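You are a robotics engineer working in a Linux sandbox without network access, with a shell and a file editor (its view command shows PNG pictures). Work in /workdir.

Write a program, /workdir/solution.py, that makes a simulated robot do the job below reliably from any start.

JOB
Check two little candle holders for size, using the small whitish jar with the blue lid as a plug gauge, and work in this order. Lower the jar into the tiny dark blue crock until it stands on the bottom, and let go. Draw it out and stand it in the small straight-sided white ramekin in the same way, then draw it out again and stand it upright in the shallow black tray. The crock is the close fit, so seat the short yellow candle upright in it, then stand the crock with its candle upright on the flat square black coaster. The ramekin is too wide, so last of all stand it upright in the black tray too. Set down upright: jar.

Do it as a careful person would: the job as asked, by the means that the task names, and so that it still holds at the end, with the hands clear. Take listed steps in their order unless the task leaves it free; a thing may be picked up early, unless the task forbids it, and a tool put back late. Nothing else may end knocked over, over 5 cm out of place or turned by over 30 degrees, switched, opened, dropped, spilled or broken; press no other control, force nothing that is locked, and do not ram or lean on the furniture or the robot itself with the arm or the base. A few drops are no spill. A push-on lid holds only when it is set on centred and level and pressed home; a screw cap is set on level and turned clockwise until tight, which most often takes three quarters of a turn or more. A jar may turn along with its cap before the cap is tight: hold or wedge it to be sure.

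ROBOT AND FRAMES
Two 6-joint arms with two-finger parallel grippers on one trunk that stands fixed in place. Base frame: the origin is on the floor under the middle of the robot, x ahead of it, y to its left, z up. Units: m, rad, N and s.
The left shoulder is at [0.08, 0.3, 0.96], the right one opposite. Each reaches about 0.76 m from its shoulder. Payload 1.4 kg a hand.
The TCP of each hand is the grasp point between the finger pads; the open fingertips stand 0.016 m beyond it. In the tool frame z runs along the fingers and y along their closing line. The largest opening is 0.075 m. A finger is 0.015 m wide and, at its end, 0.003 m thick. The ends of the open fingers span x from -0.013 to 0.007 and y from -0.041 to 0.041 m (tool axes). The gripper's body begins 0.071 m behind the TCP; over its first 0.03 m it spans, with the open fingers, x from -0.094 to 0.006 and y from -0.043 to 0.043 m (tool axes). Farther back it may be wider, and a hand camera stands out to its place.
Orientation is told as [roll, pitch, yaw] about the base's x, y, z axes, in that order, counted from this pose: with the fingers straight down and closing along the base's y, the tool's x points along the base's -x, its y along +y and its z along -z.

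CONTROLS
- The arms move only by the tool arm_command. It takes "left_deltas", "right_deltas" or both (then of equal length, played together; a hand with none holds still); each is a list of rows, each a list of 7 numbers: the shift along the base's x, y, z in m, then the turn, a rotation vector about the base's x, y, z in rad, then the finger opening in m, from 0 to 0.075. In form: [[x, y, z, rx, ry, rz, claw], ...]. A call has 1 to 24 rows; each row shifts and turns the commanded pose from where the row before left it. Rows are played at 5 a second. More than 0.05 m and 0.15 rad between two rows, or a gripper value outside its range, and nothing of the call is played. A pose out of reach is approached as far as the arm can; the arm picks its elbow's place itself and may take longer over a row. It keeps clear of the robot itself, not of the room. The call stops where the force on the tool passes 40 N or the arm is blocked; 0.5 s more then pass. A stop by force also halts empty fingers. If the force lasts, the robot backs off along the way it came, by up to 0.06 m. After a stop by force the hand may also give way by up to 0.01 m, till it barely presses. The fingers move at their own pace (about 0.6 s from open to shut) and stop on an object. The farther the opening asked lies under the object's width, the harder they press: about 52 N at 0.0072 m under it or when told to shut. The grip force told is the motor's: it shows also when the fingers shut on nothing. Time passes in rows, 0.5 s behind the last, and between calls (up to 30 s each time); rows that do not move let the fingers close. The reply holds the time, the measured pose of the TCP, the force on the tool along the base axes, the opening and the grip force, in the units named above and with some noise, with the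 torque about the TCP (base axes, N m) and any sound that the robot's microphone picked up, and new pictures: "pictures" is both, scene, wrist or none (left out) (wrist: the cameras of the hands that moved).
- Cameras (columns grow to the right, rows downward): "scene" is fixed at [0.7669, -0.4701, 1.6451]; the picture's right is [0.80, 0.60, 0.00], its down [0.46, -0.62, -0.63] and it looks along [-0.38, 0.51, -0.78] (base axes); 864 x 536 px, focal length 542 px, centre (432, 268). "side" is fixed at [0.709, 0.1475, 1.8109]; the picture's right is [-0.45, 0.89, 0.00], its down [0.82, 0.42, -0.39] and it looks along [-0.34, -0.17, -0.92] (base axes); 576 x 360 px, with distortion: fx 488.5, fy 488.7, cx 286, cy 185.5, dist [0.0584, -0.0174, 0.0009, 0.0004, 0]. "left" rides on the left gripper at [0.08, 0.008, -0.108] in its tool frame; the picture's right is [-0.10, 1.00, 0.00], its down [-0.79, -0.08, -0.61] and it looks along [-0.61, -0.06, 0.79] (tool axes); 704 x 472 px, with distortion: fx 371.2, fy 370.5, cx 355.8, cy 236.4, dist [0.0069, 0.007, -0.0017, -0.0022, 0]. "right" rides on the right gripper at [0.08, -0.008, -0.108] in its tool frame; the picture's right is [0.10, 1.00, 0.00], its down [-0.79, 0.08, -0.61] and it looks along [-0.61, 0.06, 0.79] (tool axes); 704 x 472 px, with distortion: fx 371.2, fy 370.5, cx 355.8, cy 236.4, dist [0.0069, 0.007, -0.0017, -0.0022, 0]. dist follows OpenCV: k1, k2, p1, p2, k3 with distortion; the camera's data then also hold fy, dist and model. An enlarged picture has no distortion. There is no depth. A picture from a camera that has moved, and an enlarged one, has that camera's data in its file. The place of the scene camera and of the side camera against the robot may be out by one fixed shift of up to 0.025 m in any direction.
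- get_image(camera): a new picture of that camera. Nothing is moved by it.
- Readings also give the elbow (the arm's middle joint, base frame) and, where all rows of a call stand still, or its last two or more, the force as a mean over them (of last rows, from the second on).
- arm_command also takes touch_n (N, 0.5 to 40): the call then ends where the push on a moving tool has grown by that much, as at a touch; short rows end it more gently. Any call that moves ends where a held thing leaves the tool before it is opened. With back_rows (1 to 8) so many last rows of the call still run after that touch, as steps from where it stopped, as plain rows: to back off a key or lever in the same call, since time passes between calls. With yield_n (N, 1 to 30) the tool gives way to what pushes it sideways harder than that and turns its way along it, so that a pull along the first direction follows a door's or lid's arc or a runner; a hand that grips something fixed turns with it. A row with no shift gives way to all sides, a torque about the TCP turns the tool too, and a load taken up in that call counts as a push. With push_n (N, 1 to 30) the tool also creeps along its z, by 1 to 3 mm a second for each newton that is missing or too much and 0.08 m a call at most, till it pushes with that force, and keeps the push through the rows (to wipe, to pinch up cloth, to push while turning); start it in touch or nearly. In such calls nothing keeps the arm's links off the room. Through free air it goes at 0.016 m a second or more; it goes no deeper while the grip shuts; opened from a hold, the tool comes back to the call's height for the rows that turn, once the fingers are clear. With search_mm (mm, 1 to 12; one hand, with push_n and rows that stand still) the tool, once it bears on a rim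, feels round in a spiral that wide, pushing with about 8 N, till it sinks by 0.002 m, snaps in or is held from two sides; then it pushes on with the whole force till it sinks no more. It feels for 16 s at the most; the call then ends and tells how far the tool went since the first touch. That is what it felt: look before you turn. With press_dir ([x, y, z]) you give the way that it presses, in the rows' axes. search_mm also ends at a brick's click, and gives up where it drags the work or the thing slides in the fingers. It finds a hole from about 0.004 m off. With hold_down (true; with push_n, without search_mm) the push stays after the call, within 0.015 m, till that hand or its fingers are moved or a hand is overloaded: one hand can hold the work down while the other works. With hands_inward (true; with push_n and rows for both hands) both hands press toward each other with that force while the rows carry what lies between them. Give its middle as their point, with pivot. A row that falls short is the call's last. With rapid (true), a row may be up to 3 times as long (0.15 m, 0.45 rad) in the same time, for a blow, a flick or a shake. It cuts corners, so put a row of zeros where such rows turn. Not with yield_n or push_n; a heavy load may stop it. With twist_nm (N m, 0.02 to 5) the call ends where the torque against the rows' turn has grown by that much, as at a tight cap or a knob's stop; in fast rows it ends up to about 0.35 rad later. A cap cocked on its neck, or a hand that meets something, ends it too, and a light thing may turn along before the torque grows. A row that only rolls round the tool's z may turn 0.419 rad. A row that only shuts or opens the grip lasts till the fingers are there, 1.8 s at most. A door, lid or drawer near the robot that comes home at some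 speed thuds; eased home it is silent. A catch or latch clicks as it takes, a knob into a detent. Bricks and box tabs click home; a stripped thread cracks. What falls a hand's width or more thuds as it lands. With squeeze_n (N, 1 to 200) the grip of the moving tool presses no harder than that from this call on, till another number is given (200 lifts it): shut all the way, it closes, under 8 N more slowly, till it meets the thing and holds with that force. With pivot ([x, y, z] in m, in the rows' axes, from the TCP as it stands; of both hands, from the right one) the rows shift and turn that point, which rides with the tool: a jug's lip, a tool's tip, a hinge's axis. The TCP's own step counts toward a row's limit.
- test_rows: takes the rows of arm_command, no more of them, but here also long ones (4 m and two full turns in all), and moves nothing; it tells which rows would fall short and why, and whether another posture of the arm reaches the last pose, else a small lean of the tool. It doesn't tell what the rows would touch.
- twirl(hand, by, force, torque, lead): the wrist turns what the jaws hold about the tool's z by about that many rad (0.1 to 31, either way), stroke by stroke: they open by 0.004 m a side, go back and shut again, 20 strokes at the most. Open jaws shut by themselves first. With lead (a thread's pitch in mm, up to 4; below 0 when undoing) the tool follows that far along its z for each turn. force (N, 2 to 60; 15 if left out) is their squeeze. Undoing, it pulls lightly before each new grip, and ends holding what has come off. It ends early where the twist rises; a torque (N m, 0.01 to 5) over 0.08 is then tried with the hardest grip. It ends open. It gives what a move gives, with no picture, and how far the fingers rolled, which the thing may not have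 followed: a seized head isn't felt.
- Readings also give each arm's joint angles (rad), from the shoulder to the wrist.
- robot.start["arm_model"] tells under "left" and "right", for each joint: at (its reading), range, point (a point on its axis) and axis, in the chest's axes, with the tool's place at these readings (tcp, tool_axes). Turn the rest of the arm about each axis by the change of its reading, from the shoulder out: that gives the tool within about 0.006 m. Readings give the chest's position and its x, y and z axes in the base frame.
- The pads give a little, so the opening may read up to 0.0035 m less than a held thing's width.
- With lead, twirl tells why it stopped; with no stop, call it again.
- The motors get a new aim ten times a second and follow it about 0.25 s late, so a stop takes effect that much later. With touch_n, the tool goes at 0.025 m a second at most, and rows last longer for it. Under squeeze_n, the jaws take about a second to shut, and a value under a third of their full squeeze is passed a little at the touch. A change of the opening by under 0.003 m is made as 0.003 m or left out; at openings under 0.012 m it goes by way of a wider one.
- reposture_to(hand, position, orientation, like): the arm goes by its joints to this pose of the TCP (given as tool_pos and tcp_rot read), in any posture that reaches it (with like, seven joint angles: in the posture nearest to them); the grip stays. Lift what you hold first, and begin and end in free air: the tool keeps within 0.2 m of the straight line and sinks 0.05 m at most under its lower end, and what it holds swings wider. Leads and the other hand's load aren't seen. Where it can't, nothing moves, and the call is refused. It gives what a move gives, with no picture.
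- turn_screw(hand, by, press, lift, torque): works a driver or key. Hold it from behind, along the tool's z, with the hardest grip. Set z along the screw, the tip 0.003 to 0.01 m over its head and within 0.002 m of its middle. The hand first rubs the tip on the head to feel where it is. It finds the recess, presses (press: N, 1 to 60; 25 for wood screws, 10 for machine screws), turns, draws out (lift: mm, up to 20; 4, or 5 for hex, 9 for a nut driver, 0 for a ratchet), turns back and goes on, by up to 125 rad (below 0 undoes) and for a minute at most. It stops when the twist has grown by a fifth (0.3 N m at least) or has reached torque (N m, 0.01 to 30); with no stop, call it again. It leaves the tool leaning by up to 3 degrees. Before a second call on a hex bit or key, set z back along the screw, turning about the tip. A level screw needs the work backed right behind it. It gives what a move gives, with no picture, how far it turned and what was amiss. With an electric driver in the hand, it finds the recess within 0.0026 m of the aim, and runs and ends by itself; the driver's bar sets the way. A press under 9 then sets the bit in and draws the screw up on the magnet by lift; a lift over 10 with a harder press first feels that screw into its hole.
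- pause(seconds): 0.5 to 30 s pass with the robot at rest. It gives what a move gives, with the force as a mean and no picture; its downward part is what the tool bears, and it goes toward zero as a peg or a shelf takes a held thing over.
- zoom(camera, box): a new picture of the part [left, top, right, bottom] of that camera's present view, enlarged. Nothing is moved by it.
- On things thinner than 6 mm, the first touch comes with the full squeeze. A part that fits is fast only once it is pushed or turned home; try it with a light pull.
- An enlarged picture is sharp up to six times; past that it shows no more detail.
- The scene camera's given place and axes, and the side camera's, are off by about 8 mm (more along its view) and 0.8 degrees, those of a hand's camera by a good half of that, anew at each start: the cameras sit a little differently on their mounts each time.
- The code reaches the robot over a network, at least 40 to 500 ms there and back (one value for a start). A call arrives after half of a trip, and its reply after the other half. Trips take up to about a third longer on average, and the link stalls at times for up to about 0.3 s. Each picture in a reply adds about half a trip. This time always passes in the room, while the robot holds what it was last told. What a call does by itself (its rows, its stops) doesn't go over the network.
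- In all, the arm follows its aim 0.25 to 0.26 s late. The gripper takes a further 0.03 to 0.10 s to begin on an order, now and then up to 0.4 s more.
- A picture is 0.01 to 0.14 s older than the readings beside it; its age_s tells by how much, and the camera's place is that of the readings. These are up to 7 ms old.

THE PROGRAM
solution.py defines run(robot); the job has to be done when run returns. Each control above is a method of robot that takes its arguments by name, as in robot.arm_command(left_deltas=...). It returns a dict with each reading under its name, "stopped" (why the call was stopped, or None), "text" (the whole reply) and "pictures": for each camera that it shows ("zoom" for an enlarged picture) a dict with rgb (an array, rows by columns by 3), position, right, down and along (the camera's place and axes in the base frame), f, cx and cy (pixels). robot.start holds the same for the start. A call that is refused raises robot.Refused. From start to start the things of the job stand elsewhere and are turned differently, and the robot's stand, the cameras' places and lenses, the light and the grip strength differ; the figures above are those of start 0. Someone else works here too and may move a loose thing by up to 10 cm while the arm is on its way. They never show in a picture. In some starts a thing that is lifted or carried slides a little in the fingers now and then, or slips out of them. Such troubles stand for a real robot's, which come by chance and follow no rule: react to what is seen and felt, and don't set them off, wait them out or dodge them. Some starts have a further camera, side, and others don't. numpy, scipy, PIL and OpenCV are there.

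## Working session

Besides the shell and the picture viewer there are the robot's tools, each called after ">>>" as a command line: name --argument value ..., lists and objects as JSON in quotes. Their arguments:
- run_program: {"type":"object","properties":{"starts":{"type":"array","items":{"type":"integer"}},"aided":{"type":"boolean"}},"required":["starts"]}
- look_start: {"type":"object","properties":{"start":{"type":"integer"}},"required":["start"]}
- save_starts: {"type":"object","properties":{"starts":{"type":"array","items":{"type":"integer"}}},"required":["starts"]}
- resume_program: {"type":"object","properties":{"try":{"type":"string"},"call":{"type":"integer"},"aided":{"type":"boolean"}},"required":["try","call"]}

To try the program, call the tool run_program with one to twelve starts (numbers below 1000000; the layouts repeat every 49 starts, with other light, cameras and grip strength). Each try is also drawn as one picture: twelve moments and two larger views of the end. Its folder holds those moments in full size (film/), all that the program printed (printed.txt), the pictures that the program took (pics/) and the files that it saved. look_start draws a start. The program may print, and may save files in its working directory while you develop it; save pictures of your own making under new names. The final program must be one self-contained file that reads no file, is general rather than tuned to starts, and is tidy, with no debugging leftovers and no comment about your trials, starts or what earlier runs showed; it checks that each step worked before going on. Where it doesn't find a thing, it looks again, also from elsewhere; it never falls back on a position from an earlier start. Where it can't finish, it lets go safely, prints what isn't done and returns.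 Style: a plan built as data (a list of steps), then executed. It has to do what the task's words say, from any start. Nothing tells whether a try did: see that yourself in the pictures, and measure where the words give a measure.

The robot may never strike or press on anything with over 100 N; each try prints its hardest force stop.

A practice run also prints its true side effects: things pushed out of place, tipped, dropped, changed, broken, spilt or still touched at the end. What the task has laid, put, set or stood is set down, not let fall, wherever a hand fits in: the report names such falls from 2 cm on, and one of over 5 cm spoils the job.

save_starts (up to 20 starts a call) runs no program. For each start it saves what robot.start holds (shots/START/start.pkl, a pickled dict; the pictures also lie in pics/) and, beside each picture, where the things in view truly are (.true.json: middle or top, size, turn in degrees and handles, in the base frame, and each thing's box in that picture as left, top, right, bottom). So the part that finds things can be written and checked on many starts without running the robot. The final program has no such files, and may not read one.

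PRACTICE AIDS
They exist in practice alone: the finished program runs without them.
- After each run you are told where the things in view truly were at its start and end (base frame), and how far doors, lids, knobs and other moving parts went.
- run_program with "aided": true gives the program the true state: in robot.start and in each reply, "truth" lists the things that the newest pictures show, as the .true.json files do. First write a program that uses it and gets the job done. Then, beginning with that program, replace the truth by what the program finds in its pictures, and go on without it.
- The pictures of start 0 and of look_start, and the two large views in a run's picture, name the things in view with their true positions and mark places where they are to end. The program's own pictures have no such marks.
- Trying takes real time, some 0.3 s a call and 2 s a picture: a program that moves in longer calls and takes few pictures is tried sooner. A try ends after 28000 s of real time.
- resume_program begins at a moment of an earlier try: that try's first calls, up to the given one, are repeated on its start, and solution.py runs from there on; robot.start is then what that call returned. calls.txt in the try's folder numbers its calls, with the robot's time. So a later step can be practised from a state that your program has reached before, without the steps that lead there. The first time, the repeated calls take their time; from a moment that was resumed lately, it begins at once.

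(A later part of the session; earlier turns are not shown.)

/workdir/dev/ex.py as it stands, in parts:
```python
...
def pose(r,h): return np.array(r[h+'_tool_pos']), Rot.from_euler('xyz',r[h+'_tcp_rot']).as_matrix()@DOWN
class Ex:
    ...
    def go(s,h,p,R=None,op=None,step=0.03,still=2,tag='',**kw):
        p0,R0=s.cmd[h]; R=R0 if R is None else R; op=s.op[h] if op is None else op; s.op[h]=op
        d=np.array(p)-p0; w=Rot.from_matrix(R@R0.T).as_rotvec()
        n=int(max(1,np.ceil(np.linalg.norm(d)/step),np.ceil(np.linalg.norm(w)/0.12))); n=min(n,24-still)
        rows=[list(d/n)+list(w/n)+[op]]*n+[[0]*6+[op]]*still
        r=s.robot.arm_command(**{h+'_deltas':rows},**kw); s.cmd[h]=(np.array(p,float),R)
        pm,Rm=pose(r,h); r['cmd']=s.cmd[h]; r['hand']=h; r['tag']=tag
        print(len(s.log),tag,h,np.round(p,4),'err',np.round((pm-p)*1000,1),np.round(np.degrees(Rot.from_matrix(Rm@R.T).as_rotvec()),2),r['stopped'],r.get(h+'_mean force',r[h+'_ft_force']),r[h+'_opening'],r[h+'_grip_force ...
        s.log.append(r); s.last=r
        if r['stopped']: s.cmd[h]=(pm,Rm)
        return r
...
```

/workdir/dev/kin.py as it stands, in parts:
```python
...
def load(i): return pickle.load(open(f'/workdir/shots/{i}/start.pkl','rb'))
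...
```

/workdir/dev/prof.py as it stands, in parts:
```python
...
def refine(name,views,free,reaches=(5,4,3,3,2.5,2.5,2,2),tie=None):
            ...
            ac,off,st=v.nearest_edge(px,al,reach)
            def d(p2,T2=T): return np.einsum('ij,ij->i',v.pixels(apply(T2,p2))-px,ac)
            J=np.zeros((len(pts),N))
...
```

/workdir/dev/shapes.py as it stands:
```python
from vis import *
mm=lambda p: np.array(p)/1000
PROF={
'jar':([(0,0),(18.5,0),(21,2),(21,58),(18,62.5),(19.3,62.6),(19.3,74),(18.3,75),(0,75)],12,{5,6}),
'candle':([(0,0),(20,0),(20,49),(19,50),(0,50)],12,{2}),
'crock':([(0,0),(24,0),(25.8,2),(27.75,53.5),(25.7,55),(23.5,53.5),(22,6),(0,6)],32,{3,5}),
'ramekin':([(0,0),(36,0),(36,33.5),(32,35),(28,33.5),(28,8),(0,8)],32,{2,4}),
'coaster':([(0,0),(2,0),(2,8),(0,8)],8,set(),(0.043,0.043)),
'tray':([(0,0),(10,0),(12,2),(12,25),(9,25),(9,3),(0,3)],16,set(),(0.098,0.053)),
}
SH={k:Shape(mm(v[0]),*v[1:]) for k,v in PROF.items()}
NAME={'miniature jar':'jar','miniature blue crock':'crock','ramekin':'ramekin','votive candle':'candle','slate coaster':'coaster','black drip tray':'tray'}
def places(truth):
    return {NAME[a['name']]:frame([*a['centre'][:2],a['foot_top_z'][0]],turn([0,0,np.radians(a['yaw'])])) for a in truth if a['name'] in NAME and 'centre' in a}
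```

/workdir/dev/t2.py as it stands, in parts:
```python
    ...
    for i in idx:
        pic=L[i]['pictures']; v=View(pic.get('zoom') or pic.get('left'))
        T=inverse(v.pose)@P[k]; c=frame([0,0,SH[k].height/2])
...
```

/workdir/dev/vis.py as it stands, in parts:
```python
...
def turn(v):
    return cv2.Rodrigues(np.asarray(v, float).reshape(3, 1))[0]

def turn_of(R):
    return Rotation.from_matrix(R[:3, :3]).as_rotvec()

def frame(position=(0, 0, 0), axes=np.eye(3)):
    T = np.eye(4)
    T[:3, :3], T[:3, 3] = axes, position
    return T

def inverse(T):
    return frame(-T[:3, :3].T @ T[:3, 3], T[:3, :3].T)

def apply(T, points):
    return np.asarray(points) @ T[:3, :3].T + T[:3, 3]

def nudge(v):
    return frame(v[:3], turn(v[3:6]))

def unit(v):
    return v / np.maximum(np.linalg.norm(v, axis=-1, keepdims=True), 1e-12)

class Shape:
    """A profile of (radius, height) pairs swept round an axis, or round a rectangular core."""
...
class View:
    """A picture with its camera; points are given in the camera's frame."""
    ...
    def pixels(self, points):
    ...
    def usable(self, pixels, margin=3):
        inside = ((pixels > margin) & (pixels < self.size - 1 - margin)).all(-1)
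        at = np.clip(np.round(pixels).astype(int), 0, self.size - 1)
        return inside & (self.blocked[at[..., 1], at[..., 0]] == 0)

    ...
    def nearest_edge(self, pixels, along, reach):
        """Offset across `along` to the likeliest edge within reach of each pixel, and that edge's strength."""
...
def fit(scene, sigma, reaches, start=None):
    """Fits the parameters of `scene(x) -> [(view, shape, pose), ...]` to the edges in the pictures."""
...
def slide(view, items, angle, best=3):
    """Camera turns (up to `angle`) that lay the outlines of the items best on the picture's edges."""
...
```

>>> run_program --starts '[2,6]' --aided true

```text
start 2: the program ran to its end; ended at 184 s after 193 calls; force stops 0; side effects: none; picture: runs/005_start2/film.png
truly, at the start (base frame, m): miniature jar middle [0.434, -0.019, 0.917], turned 147.0 degrees; blue pot top [0.516, -0.117, 0.886], turned -26.0 degrees; ramekin top [0.585, 0.007, 0.888], turned -67.0 degrees; black drip tray middle [0.577, 0.137, 0.892], turned -179.0 degrees; votive candle middle [0.425, -0.261, 0.905], turned 75.0 degrees; miniature blue crock middle [0.516, -0.117, 0.908], turned -26.0 degrees; slate coaster middle [0.637, -0.198, 0.884], turned 179.0 degrees; ramekin middle [0.585, 0.007, 0.897], turned -67.0 degrees; canning table right drawer middle [0.606, -0.243, 0.743], slid to 0.0 (shut 0.0, open 0.36); canning table middle drawer middle [0.606, 0.35, 0.743], slid to 0.0 (shut 0.0, open 0.36); half-frozen pork cube middle [0.737, 0.403, 0.898], turned 150.0 degrees
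truly, at the end (base frame, m): miniature jar middle [0.434, -0.019, 0.917], turned 147.0 degrees; blue pot top [0.516, -0.117, 0.886], turned -26.0 degrees; ramekin top [0.585, 0.007, 0.888], turned -67.0 degrees; black drip tray middle [0.577, 0.137, 0.892], turned -179.0 degrees; votive candle middle [0.467, -0.334, 0.905], turned 70.0 degrees; miniature blue crock middle [0.516, -0.117, 0.908], turned -26.0 degrees; slate coaster middle [0.637, -0.198, 0.884], turned 179.0 degrees; ramekin middle [0.585, 0.007, 0.897], turned -67.0 degrees; canning table right drawer middle [0.606, -0.243, 0.743], slid to 0.0 (shut 0.0, open 0.36); half-frozen pork cube middle [0.737, 0.403, 0.898], turned 150.0 degrees; juice glass middle [0.76, -0.35, 0.925], turned -90.0 degrees; half-frozen pork cube middle [0.76, 0.364, 0.898], turned -90.0 degrees; pork dish middle [0.76, 0.39, 0.895], turned -90.0 degrees; half-frozen pork cube middle [0.783, 0.403, 0.898], turned 30.0 degrees
truly, parts that move: canning table right drawer slides from 0 (shut) to 360 (open) mm: 0 at the start, 0 to 0 on the way, 0 at the end; canning table middle drawer slides from 0 (shut) to 360 (open) mm: 0 at the start, 0 to 0 on the way, 0 at the end
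  -0.19 -0.17] None [0.26, 0.2, 0.74] 0.04 0.0 137.7
119 finger left [0.45 0.25 1.06] err [-1.6  0.7  0.3] [-0.15 -0.2   0.14] None [-2.39, 0.71, -1.64] 0.02 0.1 139.5
120 finger left [0.45 0.25 1.06] err [-1.6  0.8  0.3] [-0.25 -0.2   0.09] None [-0.9, 0.34, -0.18] 0.0 43.0 141.3
121 finger left [0.45 0.25 1.06] err [-1.6  0.8  0.3] [-0.25 -0.2   0.09] None [-1.04, 0.14, -0.46] 0.04 0.0 143.3
122 finger left [0.45 0.25 1.06] err [-1.5  0.8  0.3] [-0.25 -0.2   0.09] None [-1.03, 0.17, -0.47] 0.0751 0.1 145.2
123 view_jar left [4.112e-01 5.000e-04 1.005e+00] err [-0.1  1.4  3.3] [-0.18 -0.63  0.69] None [-4.23, 3.23, -2.27] 0.0751 0.1 148.0
125 view_jar left [ 0.434 -0.019  1.035] err [ 0.8  0.5 -6.2] [ 0.47  0.81 -0.19] None [0.52, 0.49, -1.27] 0.0751 0.1 150.2
127 view_jar left [0.4094 0.0245 0.995 ] err [ 1.3 -1.9 -3.5] [0.41 0.12 0.3 ] None [4.58, -3.52, 1.59] 0.0751 0.1 152.8
129 view_crock left [ 0.4939 -0.0968  0.985 ] err [-1.3  1.7  3.4] [ 0.05 -0.24 -0.15] None [-6.7, 6.6, -3.04] 0.0751 0.1 154.9
131 view_crock left [ 0.516 -0.117  1.015] err [-0.7  1.7  3.9] [ 0.06 -0.   -0.22] None [-5.25, 6.38, -2.59] 0.0751 0.1 157.2
133 view_crock left [ 0.4929 -0.0727  0.9873] err [ 0.3 -1.3 -6.6] [0.22 0.62 0.3 ] None [0.6, -1.04, -1.02] 0.0751 0.1 159.8
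135 view_candle left [ 0.4086 -0.2359  0.989 ] err [ 8.6 12.1  3.9] [ 0.71 -0.09  0.95] None [-5.45, 12.66, -2.39] 0.0748 0.1 162.3
skip left hand would fall short: row 1 (row 1: the arm is stretched; short by 0.009 m and 0.105 rad; no c
137 view_candle left [ 0.4137 -0.2123  0.9906] err [ 0.8 -1.1 -9.8] [0.5  0.44 0.49] None [4.33, -5.87, 0.39] 0.0751 0.0 164.2
139 view_ramekin left [0.5588 0.0216 0.975 ] err [-0.3 -0.4  2.8] [-0.02 -0.3  -0.68] None [-8.0, 4.87, -2.55] 0.0751 0.0 167.3
141 view_ramekin left [0.585 0.007 0.995] err [-2.   3.3 -0.9] [ 0.4   0.58 -0.41] None [-5.76, 4.44, -1.94] 0.0751 0.1 169.5
143 view_ramekin left [0.5523 0.0448 0.9795] err [ 1.1 -1.  -6.6] [0.11 0.42 0.37] None [4.34, -2.59, 0.26] 0.0751 0.1 172.3
145 view_tray left [0.5484 0.146  0.975 ] err [-2.1 -0.7  1.5] [-0.2  -0.3  -0.66] None [-8.31, 2.61, -3.25] 0.0751 0.1 174.6
147 view_tray left [0.577 0.137 0.985] err [-0.1  1.7 -4.8] [ 0.34  0.63 -0.51] None [4.48, -1.2, 1.18] 0.0751 0.0 176.8
149 view_tray left [0.5373 0.1674 0.975 ] err [ 1.  -0.8 -5.2] [0.17 0.15 0.07] None [3.33, -1.35, -0.21] 0.0751 0.1 179.3
151  left [0.38 0.33 1.06] err [-0.4 -0.6 -4.3] [ 0.    0.65 -0.4 ] None [-1.25, -0.13, -3.87] 0.0751 0.0 182.2

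start 6: the program ran to its end; ended at 212 s after 193 calls; force stops 0; side effects: none; picture: runs/005_start6/film.png
truly, at the start (base frame, m): miniature jar middle [0.479, -0.017, 0.917], turned 38.0 degrees; blue pot top [0.555, -0.149, 0.886], turned -6.0 degrees; ramekin top [0.56, 0.07, 0.888], turned 90.0 degrees; black drip tray middle [0.447, 0.186, 0.892], turned 178.0 degrees; votive candle middle [0.453, -0.158, 0.905], turned -120.0 degrees; miniature blue crock middle [0.555, -0.149, 0.908], turned -6.0 degrees; slate coaster middle [0.52, -0.261, 0.884], turned -136.0 degrees; ramekin middle [0.56, 0.07, 0.897], turned 90.0 degrees; canning table middle drawer middle [0.556, 0.4, 0.743], slid to 0.0 (shut 0.0, open 0.36); canning table right drawer middle [0.556, -0.193, 0.743], slid to 0.0 (shut 0.0, open 0.36); half-frozen pork cube middle [0.687, 0.453, 0.898], turned 150.0 degrees; juice glass middle [0.71, -0.3, 0.925], turned -90.0 degrees; half-frozen pork cube middle [0.71, 0.414, 0.898], turned -90.0 degrees; pork dish middle [0.71, 0.44, 0.895], turned -90.0 degrees; half-frozen pork cube middle [0.733, 0.453, 0.898], turned 30.0 degrees
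truly, at the end (base frame, m): miniature jar middle [0.479, -0.017, 0.917], turned 38.0 degrees; blue pot top [0.555, -0.149, 0.886], turned -6.0 degrees; ramekin top [0.56, 0.07, 0.888], turned 90.0 degrees; black drip tray middle [0.447, 0.186, 0.892], turned 178.0 degrees; votive candle middle [0.453, -0.158, 0.905], turned -120.0 degrees; miniature blue crock middle [0.555, -0.149, 0.908], turned -6.0 degrees; slate coaster middle [0.52, -0.261, 0.884], turned -136.0 degrees; ramekin middle [0.56, 0.07, 0.897], turned 90.0 degrees; juice glass middle [0.71, -0.3, 0.925], turned -90.0 degrees; half-frozen pork cube middle [0.687, 0.453, 0.898], turned 150.0 degrees; half-frozen pork cube middle [0.71, 0.414, 0.898], turned -90.0 degrees; pork dish middle [0.71, 0.44, 0.895], turned -90.0 degrees; canning table right drawer middle [0.556, -0.193, 0.743], slid to 0.0 (shut 0.0, open 0.36); half-frozen pork cube middle [0.733, 0.453, 0.898], turned 30.0 degrees; orange half middle [0.78, -0.44, 0.91], turned -90.0 degrees
truly, parts that move: canning table middle drawer slides from 0 (shut) to 360 (open) mm: 0 at the start, 0 to 0 on the way, 0 at the end; canning table right drawer slides from 0 (shut) to 360 (open) mm: 0 at the start, 0 to 0 on the way, 0 at the end; citrus press lever turns from 0 (shut) to 85 (open) degrees: 0 at the start, 0 to 0 on the way, 0 at the end; tortilla press lever turns from 0 (shut) to 100 (open) degrees: -0 at the start, -0 to -0 on the way, -0 at the end
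2.5  1.  -0.1] [ 0.1   0.15 -0.06] None [-3.53, 1.1, -2.44] 0.04 0.2 157.4
119 finger left [0.45 0.25 1.06] err [-2.2  1.   0. ] [ 0.1   0.15 -0.06] None [-3.89, 0.73, -3.06] 0.0199 0.0 159.4
120 finger left [0.45 0.25 1.06] err [-2.2  0.7  0.1] [ 0.1   0.15 -0.06] None [-3.51, 0.92, -2.52] 0.0 45.6 161.4
121 finger left [0.45 0.25 1.06] err [-1.9  1.1  0.2] [ 0.1   0.15 -0.06] None [-4.18, 0.51, -3.09] 0.04 0.0 163.6
122 finger left [0.45 0.25 1.06] err [-1.9  0.8  0.2] [ 0.1  -0.02 -0.06] None [-1.69, 0.45, -1.18] 0.075 0.1 165.6
123 view_jar left [0.4551 0.0011 1.005 ] err [-0.8  1.   2.5] [-0.25 -0.34  0.38] None [-6.98, 4.95, -4.19] 0.075 0.1 168.8
125 view_jar left [ 0.479 -0.017  1.035] err [ 0.3  0.7 -7.6] [ 0.62  0.98 -0.22] None [-0.38, 1.54, -2.0] 0.075 0.1 171.5
127 view_jar left [0.4518 0.025  0.995 ] err [ 0.5 -1.4 -3.1] [0.22 0.14 0.33] None [1.4, -1.68, 0.46] 0.075 0.0 174.6
129 view_crock left [ 0.5328 -0.1288  0.9884] err [-2.6  2.1  1.3] [ 0.48  0.11 -0.27] None [-5.96, 6.0, -2.07] 0.075 0.1 177.5
skip left hand would fall short: row 1 (row 1: the arm is stretched; short by 0.01 m and 0.105 rad; no cl
131 view_crock left [ 0.5317 -0.1048  0.9906] err [ 1.3 -1.2 -8.6] [0.21 0.49 0.37] None [5.71, -4.78, 0.4] 0.075 0.1 180.0
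133 view_candle left [ 0.4335 -0.1352  0.98  ] err [-1.5 -0.5 -0.6] [ 0.07 -0.05 -0.34] None [-4.02, 4.47, -2.62] 0.075 0.0 182.5
135 view_candle left [ 0.453 -0.158  1.01 ] err [-1.5  1.3  3.1] [-0.08  0.14 -0.35] None [-4.26, 7.1, -2.41] 0.075 0.1 185.2
137 view_candle left [ 0.4354 -0.1112  0.9805] err [ 0.8 -1.9 -5.1] [0.17 0.07 0.56] None [0.04, -0.8, -0.69] 0.075 0.1 188.3
139 view_ramekin left [0.5327 0.0825 0.975 ] err [-0.5 -0.7  3.3] [-0.38 -0.59 -0.45] None [-8.1, 4.12, -3.56] 0.075 0.1 191.6
141 view_ramekin left [0.56  0.07  0.995] err [ 0.8  0.5 -6.2] [ 0.2   0.69 -0.38] None [3.15, -1.48, 1.13] 0.075 0.0 194.3
143 view_ramekin left [0.5245 0.1052 0.975 ] err [ 3.4 -2.  -4.6] [ 0.24 -0.18  0.29] None [4.53, -1.49, 0.39] 0.075 0.1 197.4
145 view_tray left [0.4182 0.1945 0.975 ] err [ 2.8 -3.9 -2.7] [-0.21  0.07 -0.45] None [3.07, -1.16, 0.58] 0.075 0.1 200.3
147 view_tray left [0.447 0.186 0.985] err [-0.7  0.4  1.4] [-0.27 -0.04 -0.2 ] None [-5.01, 2.36, -2.85] 0.075 0.0 202.8
149 view_tray left [0.4068 0.2157 0.975 ] err [ 2.  -1.3 -1.9] [0.16 0.4  0.15] None [5.37, -1.54, 1.88] 0.075 0.0 205.9
151  left [0.38 0.33 1.06] err [ 1.  -1.4 -6.2] [-0.21  0.42 -0.5 ] None [-0.76, -0.03, -3.15] 0.075 0.1 208.7
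```

```bash
cd /workdir/dev; cat > t3.py <<'E'
from shapes import *
import pickle, kin
import ex
import matplotlib
E
python3 -c "import matplotlib" 2>&1 | tail -1; cat > t3.py <<'E'
import pickle, kin, ex, numpy as np
for run in ('005_start2','005_start6'):
    L=pickle.load(open(f'../runs/{run}/log.pkl','rb')); a=kin.Arm(L[0],'right')
    S=[r for r in L if r.get('tag','') in('s0','s1','s2')]; p0=S[0]['cmd'][0]
    for t,ax in (('s2',2),('s0',0),('s1',1)):
        R=[r for r in S if r['tag']==t]
        print(t,'cmd',' '.join('%5.1f'%((r['cmd'][0]-p0)[ax]*1000) for r in R))
        for k in range(3):
            if run.endswith('2') or k==ax: print('   m%d '%k,' '.join('%5.1f'%((np.array(r['right_tool_pos'])-p0)[k]*1000) for r in R))
    E=[]
    for r in L:
        if r.get('hand')=='right':
            q=np.array(r['right_joint angles'])[kin.J]
            qc,_=a.ik(*r['cmd'],q); qm,_=a.ik(*ex.pose(r,'right'),q); E.append(qc-qm)
    E=np.array(E)*1000; print(np.round(np.percentile(E,[2,10,50,90,98],axis=0),1))
E
python3 t3.py
```

```text
ModuleNotFoundError: No module named 'matplotlib'
s2 cmd   0.0  -2.0  -4.0  -6.0  -8.0 -10.0 -12.0 -14.0 -12.0 -10.0  -8.0  -6.0  -4.0  -2.0   0.0   2.0   4.0   2.0   0.0  -2.0  -4.0  -6.0  -8.0 -10.0
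   m0   -1.6  -0.9  -0.9  -1.0  -0.7  -0.5  -0.3  -0.8  -0.9  -0.8  -0.6  -0.5  -1.1  -0.2  -0.9  -1.0  -1.3  -1.1  -0.6  -1.1  -0.9  -1.1  -0.3  -1.0
   m1   -1.2  -0.8  -0.9  -0.8  -0.7  -0.6  -0.5  -0.6  -0.6  -0.2  -0.5  -0.5  -0.3  -0.5  -0.8  -0.4  -0.2  -0.2  -0.2   0.1  -0.1   0.3   0.0   0.0
   m2    4.9   5.3   1.0  -1.5  -4.9  -6.0  -8.4 -13.5 -13.4 -12.0  -9.7  -6.8  -4.8  -0.2   0.6   5.1   6.5   6.2   5.6   3.4  -1.0  -3.9  -4.7  -9.8
s0 cmd  -2.0  -4.0  -6.0  -8.0 -10.0 -12.0 -14.0 -16.0 -14.0 -12.0 -10.0  -8.0  -6.0  -4.0  -2.0   0.0   2.0   0.0  -2.0  -4.0  -6.0  -8.0 -10.0 -12.0
   m0   -2.1  -3.6  -5.4  -7.7  -9.3 -11.0 -13.2 -15.9 -15.7 -14.2 -12.2  -9.4  -7.2  -5.4  -3.4  -1.2   0.4   0.3  -1.5  -2.9  -5.8  -7.8  -9.9 -11.4
   m1    0.1  -0.2  -0.6  -0.5   0.2   0.2  -0.3  -0.3  -0.4  -0.2   0.0   0.2   0.2   0.4   1.1   1.1   1.4   1.4   1.3   1.4   0.9   1.0   0.6   0.6
   m2  -12.4 -15.5 -15.0 -15.0 -14.9 -15.5 -15.2 -14.8 -15.0 -12.5  -9.1  -6.8  -7.5  -7.0  -7.2  -6.3  -6.9  -6.5 -10.4 -13.3 -15.1 -15.1 -14.9 -15.2
s1 cmd  -2.0  -4.0  -6.0  -8.0 -10.0 -12.0 -14.0 -16.0 -14.0 -12.0 -10.0  -8.0  -6.0  -4.0  -2.0   0.0   2.0   0.0  -2.0  -4.0  -6.0  -8.0 -10.0 -12.0
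   m0  -11.8 -11.9 -11.5 -11.0 -11.5 -11.2 -11.0 -11.7 -12.0 -12.2 -12.5 -12.9 -13.5 -13.9 -14.5 -14.3 -14.2 -13.7 -13.6 -13.2 -12.7 -12.1 -12.1 -11.6
   m1   -1.1  -1.7  -3.4  -6.8  -9.2 -10.5 -13.1 -14.9 -13.8 -12.7 -11.8 -10.1  -7.4  -6.0  -3.0  -0.8   0.7  -0.2  -1.1  -2.6  -5.2  -7.0  -8.6 -10.5
   m2  -15.1 -15.1 -14.8 -14.7 -15.6 -15.9 -15.2 -15.2 -15.1 -15.1 -15.3 -15.2 -15.3 -15.0 -14.8 -13.9 -12.4 -12.5 -12.1 -12.1 -12.2 -12.0 -12.9 -13.3
[[ -5.7 -20.3  -8.3 -19.  -11.1  -6.2]
 [ -4.3 -18.   -5.9 -17.2  -7.7  -5.1]
 [ -0.5  -6.5   6.4  -9.6  -0.3  -3.2]
 [  2.1   7.9  16.3   2.8   4.6   4.1]
 [  5.1  10.2  19.7   4.9   7.8   7.8]]
s2 cmd   0.0  -2.0  -4.0  -6.0  -8.0 -10.0 -12.0 -14.0 -12.0 -10.0  -8.0  -6.0  -4.0  -2.0   0.0   2.0   4.0   2.0   0.0  -2.0  -4.0  -6.0  -8.0 -10.0
   m2    3.0   1.6  -2.5  -2.5  -7.1  -7.0 -11.6 -13.3 -13.2 -13.2 -10.3  -9.0  -6.4  -0.8   0.1   1.6   6.0   6.0   4.5   2.6  -2.6  -2.8  -6.2  -8.4
s0 cmd  -2.0  -4.0  -6.0  -8.0 -10.0 -12.0 -14.0 -16.0 -14.0 -12.0 -10.0  -8.0  -6.0  -4.0  -2.0   0.0   2.0   0.0  -2.0  -4.0  -6.0  -8.0 -10.0 -12.0
   m0   -1.4  -2.9  -5.3  -7.2  -9.0 -10.9 -13.2 -15.3 -15.2 -14.5 -12.5 -10.3  -8.4  -5.5  -3.8  -1.1   0.6   0.4  -0.6  -3.0  -5.1  -7.2  -8.9 -11.6
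s1 cmd  -2.0  -4.0  -6.0  -8.0 -10.0 -12.0 -14.0 -16.0 -14.0 -12.0 -10.0  -8.0  -6.0  -4.0  -2.0   0.0   2.0   0.0  -2.0  -4.0  -6.0  -8.0 -10.0 -12.0
   m1   -1.8  -2.9  -4.2  -6.9  -8.2 -11.0 -12.4 -15.1 -14.3 -13.1 -11.5  -9.4  -7.3  -5.9  -3.3  -1.5  -0.1  -0.9  -1.9  -2.7  -4.8  -6.9  -8.8 -10.8
[[ -6.1 -17.  -13.6 -15.1 -10.4 -10.4]
 [ -4.6 -15.2  -9.8 -12.   -8.7  -6.2]
 [  0.2  -3.8   3.4  -4.6   0.6  -1.7]
 [  2.6   9.7  11.8   6.9   3.3   4.9]
 [  3.1  14.   15.6  10.6   5.4   7.1]]
```

```bash
cd /workdir/dev; cat > t4.py <<'E'
from shapes import *
import pickle, ex
L=pickle.load(open('../runs/005_start2/log.pkl','rb'))
F=[r for r in L if r.get('tag')=='finger']
ims=[]
for r in (F[5],F[2],F[11]):
    h=r['hand']; v=View(r['pictures'][h]); p,R=ex.pose(r,h); M=inverse(frame(p,R))@v.pose
    print(h,np.round(M[:3],4).tolist(),r[h+'_opening'])
    im=(255*(v.rgb[...,::-1]/255.)**0.6).astype(np.uint8).copy()
    o=r[h+'_opening']/2
    for s in (-1,1):
        for x,z in ((0,0),(0.007,0.016),(-0.013,0.016),(0,0.016),(0.006,-0.071),(-0.094,-0.071)):
            u=v.pixels(apply(inverse(M),[x,s*o,z])); cv2.circle(im,tuple(np.round(u).astype(int)),2,(0,0,255) if (x,z)!=(0,0) else (0,255,0),-1)
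    for g in range(0,704,50): cv2.line(im,(g,160),(g,166),(255,0,0)); cv2.putText(im,str(g),(g,180),0,0.35,(255,0,0))
    for g in range(200,472,50): cv2.putText(im,'-'+str(g),(0,g+4),0,0.35,(255,0,0))
    ims.append(cv2.resize(im[160:],None,fx=1.5,fy=1.5,interpolation=cv2.INTER_CUBIC))
cv2.imwrite('a.png',np.vstack(ims))
E
python3 t4.py
```

```text
right [[0.0965, -0.7879, -0.6081, 0.0793], [0.9953, 0.0765, 0.0589, -0.0079], [0.0001, -0.611, 0.7916, -0.1081]] 0.0751
right [[0.097, -0.787, -0.6093, 0.0795], [0.9953, 0.0767, 0.0594, -0.0079], [-0.0, -0.6121, 0.7907, -0.1079]] 0.02
left [[-0.0985, -0.7879, -0.6078, 0.0795], [0.9951, -0.0784, -0.0596, 0.0081], [-0.0007, -0.6107, 0.7918, -0.1079]] 0.0751
```

View /workdir/dev/a.png

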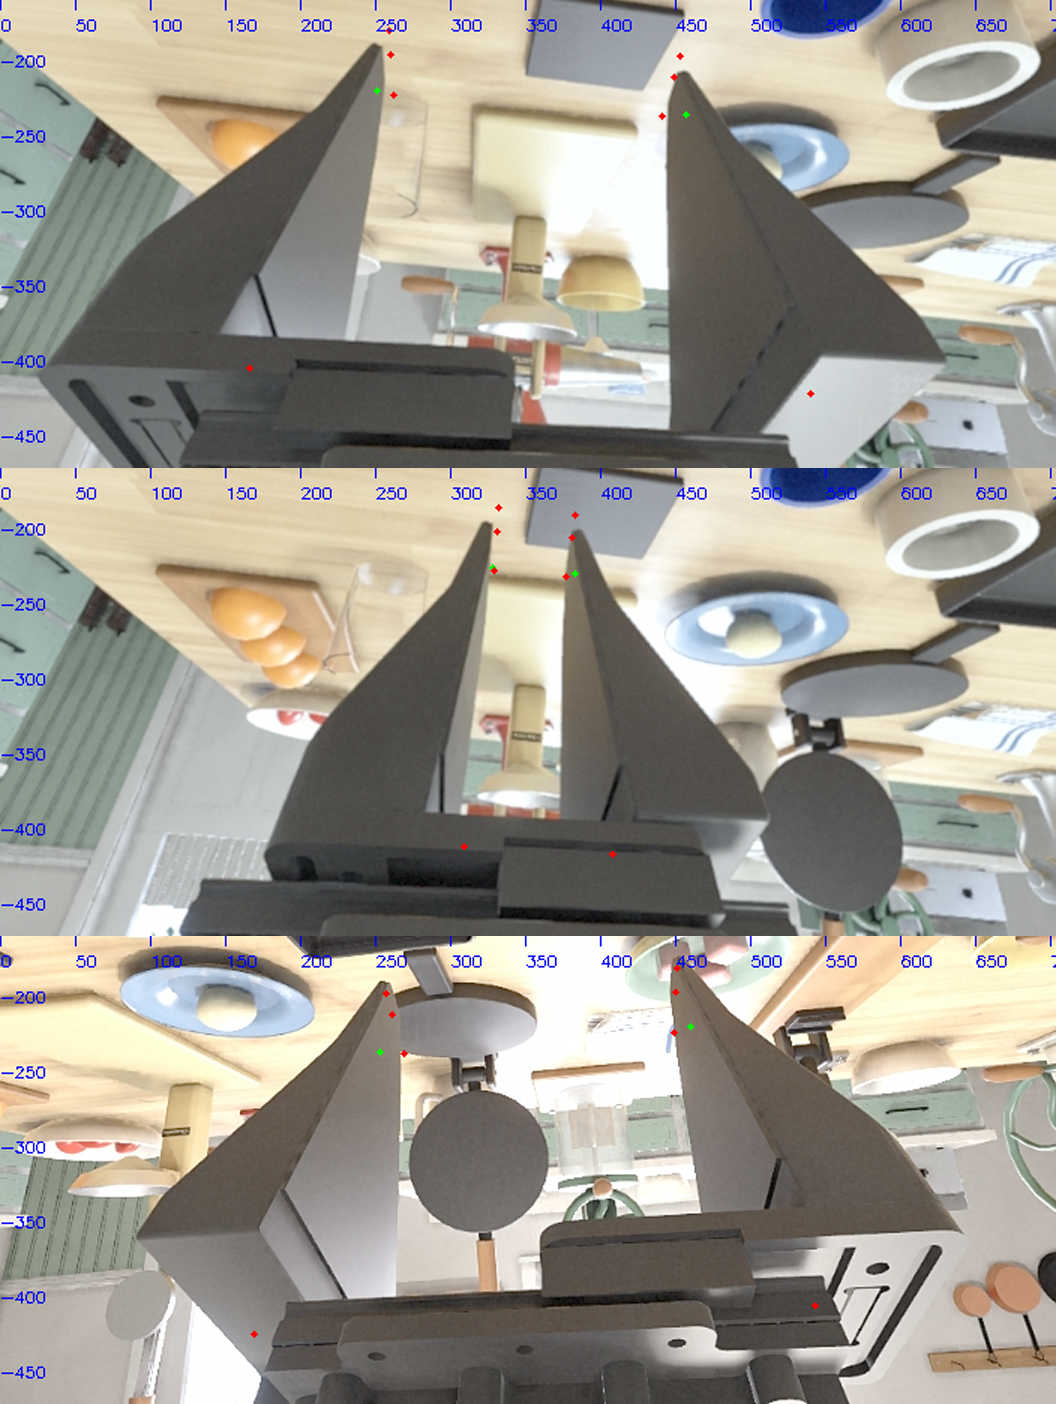

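```bash
cd /workdir/dev; cat > fing.py <<'E'
from shapes import *
import pickle, ex, kin
from scipy.optimize import least_squares
def nominal(h):
    s=1 if h=='left' else -1
    along=unit(np.array([-0.6084,-0.0594*s,0.7913])); right=unit(np.array([-0.0973*s,0.9953,0])); down=np.cross(along,right)
    return frame([0.0795,0.008*s,-0.108],np.c_[np.cross(down,along),unit(down),along])
data=[]
for run in ('005_start2','005_start6'):
    L=pickle.load(open(f'../runs/{run}/log.pkl','rb'))
    for r in L:
        if (r.get('tag')=='finger' and r[r['hand']+'_opening']>0.01) or r.get('tag')=='view_jar':
            h=r['hand']; data.append(((run,h),View(r['pictures'][h]),r[h+'_opening']))
for i in range(40):
    s=kin.load(i)
    for h in ('left','right'): data.append(((i,h),View(s['pictures'][h]),0.075))
keys=sorted({d[0] for d in data},key=str)
W=np.array([[6,2,14],[6,6,-5],[6,24,-45],[6,29,-66],  [0,0,16],[-12,0,9],[-60,0,-50], [6,0,-66]],float)
SEG=[(0,1),(1,2),(2,3),(4,5),(5,6)]
def pts(W,o):
    P=[];D=[];lab=[]
    for s in (-1,1):
        V=W/1000+[0,o/2,0]; V=V*[1,s,1]
        for k,(a,b) in enumerate(SEG):
            n=(8,16,8,5,16)[k]; t=np.linspace(0.12,0.88 if k!=4 else 0.7,n)[:,None]; P.append(V[a]+t*(V[b]-V[a])); D.append(np.tile(unit(V[b]-V[a]),(n,1))); lab+=[k]*n
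    b=W[7]/1000; P.append(np.array([[b[0],y,b[2]] for y in np.linspace(-o/2+0.004,-0.008,8)]) if o>0.07 else np.zeros((0,3))); D.append(np.tile([0,1.,0],(len(P[-1]),1))); lab+=[5]*len(P[-1])
    return np.vstack(P),np.vstack(D),np.array(lab)
# first guess from picked pixels in one hand's pictures
v=data[0][1]; Mi=inverse(nominal('right'))
pick={(0.075,-1):[(250,189),(212,235),(95,320),(30,400),None,(256,215),(232,380)],(0.075,1):[(455,207),(478,247),(608,366),(630,398),None,(445,232),None],
 (0.02,-1):[(324,195),(300,240),(205,342),(178,410),None,(327,225),(305,388)],(0.02,1):[(385,200),(405,245),(505,367),(510,390),None,(376,225),(373,392)]}
for k in (0,1,2,3,5,6):
    f=lambda w:np.r_[np.concatenate([v.pixels(apply(Mi,(w/1000+[0,o/2,0])*[1,s,1]))-p[k] for (o,s),p in pick.items() if p[k]]),0.3*(w-W[k])]
    W[k]=least_squares(f,W[k]).x
W[4]=W[0]+[-2,-2,1]; W[7,[0,2]]=W[3,[0,2]]+[0,2]
print(np.round(W,1).tolist())
X={k:np.zeros(6) for k in keys}; sg=np.r_[[0.003]*3,[0.006]*3]
def meas(key,v,o,x,W,reach):
    T=inverse(nominal(key[1])@nudge(x*sg)); P,D,lab=pts(W,o); px=v.pixels(apply(T,P)); al=unit(v.pixels(apply(T,P+D*1e-4))-px)
    ac,off,st=v.nearest_edge(px,al,reach); return px,ac,off,np.clip(st/5,0,1)**2*v.usable(px),lab
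for key in keys:
    ds=[d for d in data if d[0]==key][-1:]; best=(-1,None)
    for a in np.arange(-2.5,2.6,1):
      for b in np.arange(-2.5,2.6,1):
        x=np.array([a,b,0,0,0,0.]); _,v,o=ds[0]
        for reach in (9,6,4):
            px,ac,off,w,lab=meas(key,v,o,x,W,reach); P=pts(W,o)[0]
            J=np.array([np.einsum('ij,ij->i',v.pixels(apply(inverse(nominal(key[1])@nudge((x+e)*sg)),P))-px,ac)/1e-3 for e in np.eye(6)*1e-3]).T
            w2=w/(1+(off/reach*2)**2)/9; x=x+np.linalg.solve(J.T@(J*w2[:,None])+np.eye(6),J.T@(w2*off)-x)
        q=np.mean(w*(np.abs(off)<2.5))
        if q>best[0]: best=(q,x)
    X[key]=best[1]
W0=W.copy()
for reach in (7,6,5,4,3,3,2,2,2):
    N=24+6*len(keys); H=np.eye(N); g=np.zeros(N); H[:24,:24]*=0.05; g[:24]=-0.05*(W-W0).ravel(); Q=[];LB=[]
    for j,k in enumerate(keys): g[24+6*j:30+6*j]=-X[k]
    for key,v,o in data:
        x=X[key]; px,ac,off,w,lab=meas(key,v,o,x,W,reach)
        f=lambda x,W:np.einsum('ij,ij->i',v.pixels(apply(inverse(nominal(key[1])@nudge(x*sg)),pts(W,o)[0]))-px,ac)/1e-3
        J=np.array([f(x,W+e.reshape(8,3)) for e in np.eye(24)*1e-3]+[f(x+e,W) for e in np.eye(6)*1e-3]).T
        w2=w/(1+(off/(0.4*reach))**2)**2/(0.5*reach)**2; j=keys.index(key); ix=np.r_[0:24,24+6*j:30+6*j]
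        H[np.ix_(ix,ix)]+=J.T@(J*w2[:,None]); g[ix]+=J.T@(w2*off); Q.append(w*(np.abs(off)<0.7)); LB.append(lab)
    d=np.linalg.solve(H,g); W=W+d[:24].reshape(8,3)
    for j,k in enumerate(keys): X[k]=X[k]+d[24+6*j:30+6*j]
print(np.round(W,2).tolist()); print(np.round([q.mean() for q in Q],2).tolist()[::3])
Qa=np.concatenate(Q);La=np.concatenate(LB); print([round(Qa[La==k].mean(),2) for k in range(6)])
A=np.array([X[k]*sg for k in keys])*np.r_[[1000]*3,[57.3]*3]; print('mean',A.mean(0).round(2),'sd',A.std(0).round(2))
for k in keys:
    if k[0] in (2,6,'005_start2','005_start6',0): print(k,np.round(X[k]*sg*np.r_[[1000]*3,[57.3]*3],2))
pickle.dump((W,{k:nominal(k[1])@nudge(X[k]*sg) for k in keys}),open('fing.pkl','wb'))
E
time python3 fing.py
```

```text
[[3.0, 2.3, 15.8], [-3.3, 9.6, -4.0], [1.3, 26.8, -52.1], [-0.3, 28.3, -64.8], [1.0, 0.3, 16.8], [-8.0, 0.3, 13.2], [-53.0, 3.3, -31.8], [-0.3, 0.0, -62.8]]
[[5.47, 2.75, 15.85], [5.52, 7.5, -11.15], [5.98, 24.68, -53.38], [8.29, 22.63, -57.67], [-0.3, 0.49, 18.64], [-10.89, -0.17, 10.93], [-50.34, 2.12, -34.21], [5.49, 0.0, -63.09]]
[0.81, 0.85, 0.75, 0.85, 0.83, 0.84, 0.8, 0.72, 0.92, 0.79, 0.72, 0.88, 0.82, 0.34, 0.8, 0.86, 0.39, 0.83, 0.78, 0.74, 0.74, 0.71, 0.76, 0.44, 0.38, 0.9, 0.81, 0.76, 0.8, 0.77, 0.84, 0.74, 0.83, 0.88, 0.68, 0.75, 0.78, 0.9]
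[np.float64(0.84), np.float64(0.92), np.float64(0.42), np.float64(0.68), np.float64(0.9), np.float64(0.41)]
mean [-0.1   0.16  0.15 -0.   -0.03 -0.  ] sd [2.89 3.03 4.91 0.24 0.18 0.21]
('005_start2', 'left') [ 0.93  5.04 -4.33  0.02 -0.15 -0.12]
('005_start2', 'right') [ 0.6  -1.19  2.3   0.46  0.17 -0.15]
('005_start6', 'left') [-0.22 -0.9  -4.98 -0.01 -0.31 -0.19]
('005_start6', 'right') [ 1.99  0.86 -6.16  0.36  0.01 -0.04]
(0, 'left') [-5.88 -3.45  7.21  0.06 -0.51 -0.18]
(0, 'right') [-0.15 -2.92  0.21 -0.03  0.02  0.02]
(2, 'left') [ 0.78  4.91 -4.2  -0.05 -0.09 -0.13]
(2, 'right') [ 0.83 -1.34  2.39  0.35  0.08 -0.1 ]
(6, 'left') [-0.54 -1.04 -4.92 -0.1  -0.18 -0.2 ]
(6, 'right') [ 1.89  0.61 -6.11  0.23  0.03 -0.1 ]
real	0m33.504s
user	0m32.900s
sys	0m0.804s
```

```bash
cd /workdir/dev; cat >> shapes.py <<'E'
PROF.update({
'jar':([(0,0),(18.6,0),(21,2.1),(21,58.9),(18,63),(19,63.1),(19,74.3),(18.2,75),(0,75)],12,{5,6}),
'candle':([(0,0),(20,0),(20,49.6),(19.6,50),(0,50)],12,{2}),
'crock':([(0,0),(23.5,0),(25.8,2.6),(27.75,53.5),(25.7,55),(23.7,53.5),(22,6),(0,6)],32,{3,5}),
'ramekin':([(0,0),(36,0),(36,32.2),(32,35),(27.9,32.2),(27.9,8),(0,8)],32,{2,4}),
'tray':([(0,0),(10,0),(10.6,2),(12,25),(9,25),(9,3),(0,3)],16,set(),(0.098,0.053))})
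SH={k:Shape(mm(v[0]),*v[1:]) for k,v in PROF.items()}
FINGER=mm([(6,31,-63),(6,24.7,-53.4),(5.5,7.5,-11.2),(5.5,2.75,15.9),(-0.3,0.5,18.6),(-10.9,-0.2,10.9),(-50.3,2.1,-34.2),(-85,2,-72)])
def mask_hand(view,mount,opening,grow=3):
    back=inverse(mount); m=np.zeros(view.blocked.shape,np.uint8)
    polys=[(np.r_[FINGER,[[0.006,0.031,-0.085]]]+[0,opening/2,0])*[1,s,1] for s in (-1,1)]
    polys.append(np.array([[0.006,-0.07,-0.062],[0.006,0.07,-0.062],[0.006,0.07,-0.11],[0.006,-0.07,-0.11]]))
    for p in polys: cv2.fillPoly(m,[np.round(view.pixels(apply(back,p))).astype(np.int32)],1)
    k=int(grow*view.focal[0]/371)*2+1
    view.blocked=cv2.dilate(m,np.ones((k,k),np.uint8))
E
cat > t5.py <<'E'
from shapes import *
import pickle, ex, kin
_,MT=pickle.load(open('fing.pkl','rb'))
OUT=[]; ims=[]
for run in ('005_start2','005_start6'):
    L=pickle.load(open(f'../runs/{run}/log.pkl','rb')); P={}; last={'left':np.eye(4),'right':np.eye(4)}
    for i,r in enumerate(L):
        P.update(places(r.get('truth',[])))
        if not r.get('tag','').startswith('view'): continue
        h=r['hand']; v=View(r['pictures'][h]); M=MT[run,h]; mask_hand(v,M,r[h+'_opening']); read=frame(*ex.pose(r,h))
        cam=read@last[h]@M; best=None
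        names=[k for k in P if v.usable(v.pixels(apply(inverse(cam),P[k][:3,3]+[0,0,0.02])),-60) or True]
        for w,s in slide(v,[(SH[k],inverse(cam)@P[k]) for k in names],0.18):
            c0=cam@frame(axes=turn(-w))
            sc=lambda x:[(v,SH[k],inverse(c0@nudge(x))@P[k]) for k in names]
            x,res,sd=fit(sc,[.015,.015,.015,.05,.05,.05],[14,10,7,5,4,3,2,2])
            q=np.sum([np.sum(f[3]*(np.abs(m)<1.)) for f,m in res])/sum(len(m) for f,m in res)
            if best is None or q>best[0]: best=(q,c0@nudge(x),sd,sum(len(m) for f,m in res))
        q,cam,sd,n=best; true=cam@inverse(M); E=inverse(read)@true
        if q>0.45: last[h]=E
        print(run[-1],i,h[0],r['tag'][5:8],'q%.2f'%q,n,'base',np.round((true-read)[:3,3]*1000,1),'toolrot',np.round(np.degrees(turn_of(E)),1),np.round(np.array(r[h+'_joint angles'])[kin.J],1))
        OUT.append((run,i,h,q,cam,true,read,sd,dict(P)))
pickle.dump(OUT,open('true.pkl','wb'))
E
time python3 t5.py
```

```text
2 85 r jar q0.55 716 base [  3.8 -14.8 -10.4] toolrot [ 1.9  5.6 -0.4] [0.6 0.5 1.1 1.2 1.6 0. ]
2 87 r jar q0.61 540 base [  3.8 -12.1 -13.7] toolrot [-1.2  6.9  0.8] [ 0.6  0.5  0.9  1.2  1.3 -0.4]
2 89 r jar q0.53 707 base [  4.8 -16.7 -11.7] toolrot [ 2.8  5.5 -0.8] [0.7 0.3 1.4 1.  1.8 0.4]
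2 91 r cro q0.67 557 base [-1.4 -8.6 -9.5] toolrot [ 1.7  5.5 -0.2] [0.4 0.6 1.  1.2 1.6 0. ]
2 93 r cro q0.59 781 base [  0.3  -6.  -15.6] toolrot [-1.2  6.9  1.2] [ 0.3  0.6  1.1  1.   1.3 -0.4]
2 95 r cro q0.28 558 base [ -0.7 -12.6 -18. ] toolrot [1.4 6.7 0.5] [0.5 0.4 1.5 0.8 1.8 0.4]
2 97 r can q0.39 421 base [ -2.2  -2.3 -10.8] toolrot [0.1 6.7 0.3] [0.1 0.1 1.7 1.  1.6 0. ]
2 99 r can q0.71 651 base [-2.1 -0.3 -5.4] toolrot [-0.9  6.4  0.5] [ 0.1  0.2  1.4  1.1  1.4 -0.4]
2 101 r can q0.41 375 base [-1.7 -3.2 -9.1] toolrot [2.2 8.8 0.4] [ 0.2 -0.   1.9  0.9  1.7  0.4]
2 103 r ram q0.57 325 base [  2.   -9.8 -23.1] toolrot [5.3 6.4 3.2] [0.5 0.7 1.  0.7 1.6 0. ]
2 105 r ram q0.72 256 base [  4.5  -5.7 -27.6] toolrot [3.5 6.1 4.7] [ 0.4  0.7  1.1  0.4  1.1 -0.3]
2 107 r ram q0.35 121 base [  2.4 -10.2 -16.1] toolrot [6.3 1.5 2. ] [0.6 0.5 1.4 0.3 1.9 0.3]
2 109 r coa q0.85 87 base [ -2.8  -2.1 -15. ] toolrot [ 1.6  5.6 -0.5] [0.2 0.7 1.  0.7 1.6 0. ]
2 111 r coa q0.68 213 base [  1.5   3.7 -22.5] toolrot [-0.1  4.6  1. ] [ 0.1  0.7  1.1  0.5  1.2 -0.3]
2 113 r coa q0.59 139 base [ -1.8  -5.7 -16.8] toolrot [ 3.   4.9 -2.1] [0.3 0.5 1.4 0.4 1.9 0.3]
2 123 l jar q0.71 836 base [  0.5 -10.3   2.7] toolrot [-2.3 -2.5  0.2] [0.7 0.6 0.9 1.3 1.6 0. ]
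2 125 l jar q0.69 710 base [ -1.8 -10.    4.6] toolrot [-1.1 -3.3 -0.6] [0.8 0.6 0.9 1.1 1.8 0.4]
2 127 l jar q0.76 755 base [-0.9 -9.8  4.7] toolrot [-3.1 -1.1  0.6] [ 0.6  0.4  1.4  0.9  1.4 -0.4]
2 129 l cro q0.76 429 base [-2.6 -8.3  5.3] toolrot [-2.4 -2.3  0. ] [ 0.7  0.7  1.   0.7  1.6 -0. ]
2 131 l cro q1.00 39 base [-4.8 -6.7  9.8] toolrot [-1.2 -2.8 -0.6] [0.8 0.8 0.9 0.5 2.  0.3]
2 133 l cro q0.73 436 base [-3.  -9.7  5. ] toolrot [-2.6 -1.1  0.7] [ 0.6  0.6  1.4  0.3  1.2 -0.3]
2 135 l can q0.81 182 base [-3.3 -7.8  8.3] toolrot [-2.3 -1.5  1.2] [ 1.   0.8  1.   0.4  1.6 -0. ]
2 137 l can q0.83 165 base [-1.7 -9.4  5.7] toolrot [-1.4 -0.5  2.5] [ 0.9  0.8  1.   0.4  1.2 -0.3]
2 139 l ram q0.75 456 base [-2.7 -7.3  4.1] toolrot [-2.1 -3.   0.3] [ 0.5  0.7  1.   0.7  1.6 -0. ]
2 141 l ram q0.94 94 base [-9.3 -6.7  5. ] toolrot [-1.8 -5.6 -0.6] [0.6 0.7 1.1 0.5 2.  0.3]
2 143 l ram q0.75 682 base [-2.8 -6.   4.1] toolrot [-3.  -2.   1.2] [ 0.4  0.5  1.4  0.3  1.2 -0.3]
2 145 l tra q0.72 350 base [-2.2 -5.8  1.8] toolrot [-2.2 -3.4  0. ] [ 0.3  0.6  1.1  0.9  1.6 -0. ]
2 147 l tra q0.87 136 base [-2.1 -5.8  8. ] toolrot [-1.2 -4.2  0.8] [0.4 0.6 1.2 0.7 1.9 0.4]
2 149 l tra q0.69 572 base [ 0.3 -5.9  1.5] toolrot [-2.7 -2.   1. ] [ 0.2  0.4  1.5  0.6  1.3 -0.3]
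6 85 r jar q0.66 607 base [-1.5  4.5  3.6] toolrot [ 0.5 -1.3 -0.1] [0.6 0.6 0.9 1.2 1.6 0. ]
6 87 r jar q0.65 412 base [-2.2  3.9  3.7] toolrot [ 0.7 -1.2 -0.2] [ 0.5  0.6  0.9  1.1  1.3 -0.4]
6 89 r jar q0.61 759 base [-2.6  5.   4.5] toolrot [-0.1 -1.4  0.1] [0.7 0.4 1.4 0.8 1.8 0.4]
6 91 r cro q0.67 557 base [-2.   2.7  4.3] toolrot [ 0.7 -1.5 -0.2] [0.3 0.6 1.  1.1 1.6 0. ]
6 93 r cro q0.66 620 base [-2.5  1.8  5. ] toolrot [ 1.1 -0.8 -0.8] [ 0.2  0.6  1.   0.9  1.3 -0.4]
6 95 r cro q0.65 446 base [-2.4  2.2  5.4] toolrot [-0.  -1.2  0.1] [0.4 0.4 1.4 0.7 1.8 0.4]
6 97 r can q0.63 711 base [-1.4  2.9  3.6] toolrot [ 0.1 -2.2 -0.3] [0.3 0.3 1.5 1.  1.6 0. ]
6 99 r can q0.69 709 base [-0.8  3.1  4.3] toolrot [ 1.1 -1.3 -0.7] [ 0.3  0.4  1.2  1.2  1.4 -0.4]
6 101 r can q0.68 798 base [-1.8  3.   5.2] toolrot [-0.2 -1.6 -0. ] [0.4 0.2 1.7 0.9 1.7 0.4]
6 103 r ram q0.61 259 base [-4.   1.   3.5] toolrot [ 0.6 -2.1  0.9] [0.6 0.7 1.  0.6 1.6 0. ]
6 105 r ram q0.86 90 base [-5.7  1.   1.9] toolrot [ 1.1 -3.  -0.8] [ 0.5  0.8  1.   0.5  1.1 -0.3]
6 107 r ram q0.49 294 base [-5.6  1.9  2.7] toolrot [-0.2 -2.5  1.1] [0.8 0.6 1.4 0.3 2.  0.3]
6 109 r coa q0.64 413 base [-1.   1.   5.5] toolrot [ 0.8 -1.8 -0.6] [0.1 0.5 1.3 1.1 1.6 0. ]
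6 111 r coa q0.61 737 base [-1.4  0.2  5.8] toolrot [ 1.1 -1.2 -1. ] [ 0.1  0.5  1.3  0.9  1.4 -0.4]
6 113 r coa q0.69 414 base [-0.7 -0.   5.2] toolrot [-0.5 -1.4 -0.3] [0.2 0.3 1.5 0.9 1.8 0.4]
6 123 l jar q0.63 840 base [-3.5 -5.5  4.2] toolrot [ 1.1 -3.3  0.6] [0.6 0.7 0.9 1.1 1.6 0. ]
6 125 l jar q0.71 584 base [-5.5 -6.8  4.8] toolrot [ 2.  -2.2 -0.1] [0.7 0.6 0.9 1.  1.9 0.4]
6 127 l jar q0.67 699 base [-5.3 -4.5  8.2] toolrot [-0.  -3.1  1.5] [ 0.6  0.4  1.4  0.7  1.3 -0.4]
6 129 l cro q0.84 265 base [-7.3 -2.   7.9] toolrot [ 0.  -3.4  0.5] [ 0.7  0.8  1.   0.4  1.6 -0. ]
6 131 l cro q0.70 326 base [-8.3 -2.   7.7] toolrot [-0.4 -3.3  1.5] [ 0.6  0.8  1.   0.4  1.2 -0.3]
6 133 l can q0.65 428 base [-7.6 -6.3  5.8] toolrot [ 1.2 -3.6  1. ] [ 0.9  0.7  1.   0.7  1.6 -0. ]
6 135 l can q0.76 240 base [-8.  -7.6  5.5] toolrot [ 0.6 -2.7 -0.8] [1.  0.7 1.  0.5 2.  0.3]
6 137 l can q0.68 380 base [-7.1 -4.3  9.1] toolrot [ 0.1 -2.9  2. ] [ 0.7  0.5  1.4  0.3  1.2 -0.3]
6 139 l ram q0.53 627 base [-4.2 -4.2  7.8] toolrot [ 0.7 -3.6  1.4] [ 0.4  0.6  1.1  0.9  1.6 -0. ]
6 141 l ram q0.88 124 base [-4.6 -3.4  4.9] toolrot [ 2.2 -2.3  0.7] [0.5 0.6 1.1 0.7 1.9 0.4]
6 143 l ram q0.67 782 base [-6.2 -0.2  9.1] toolrot [-0.2 -3.2  1.5] [ 0.3  0.4  1.4  0.6  1.3 -0.3]
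6 145 l tra q0.63 703 base [-3.3 -3.   5.7] toolrot [ 1.4 -3.1  0.7] [0.3 0.2 1.6 1.  1.6 0. ]
6 147 l tra q0.58 291 base [ 0.6 -7.   6.8] toolrot [ 0.6 -2.7  1.1] [0.3 0.4 1.4 1.1 1.7 0.4]
6 149 l tra q0.66 496 base [-2.7 -2.2  6.1] toolrot [-0.  -3.5  1.2] [ 0.2  0.1  1.7  0.9  1.4 -0.4]
real	0m32.282s
user	0m32.239s
sys	0m0.272s
```

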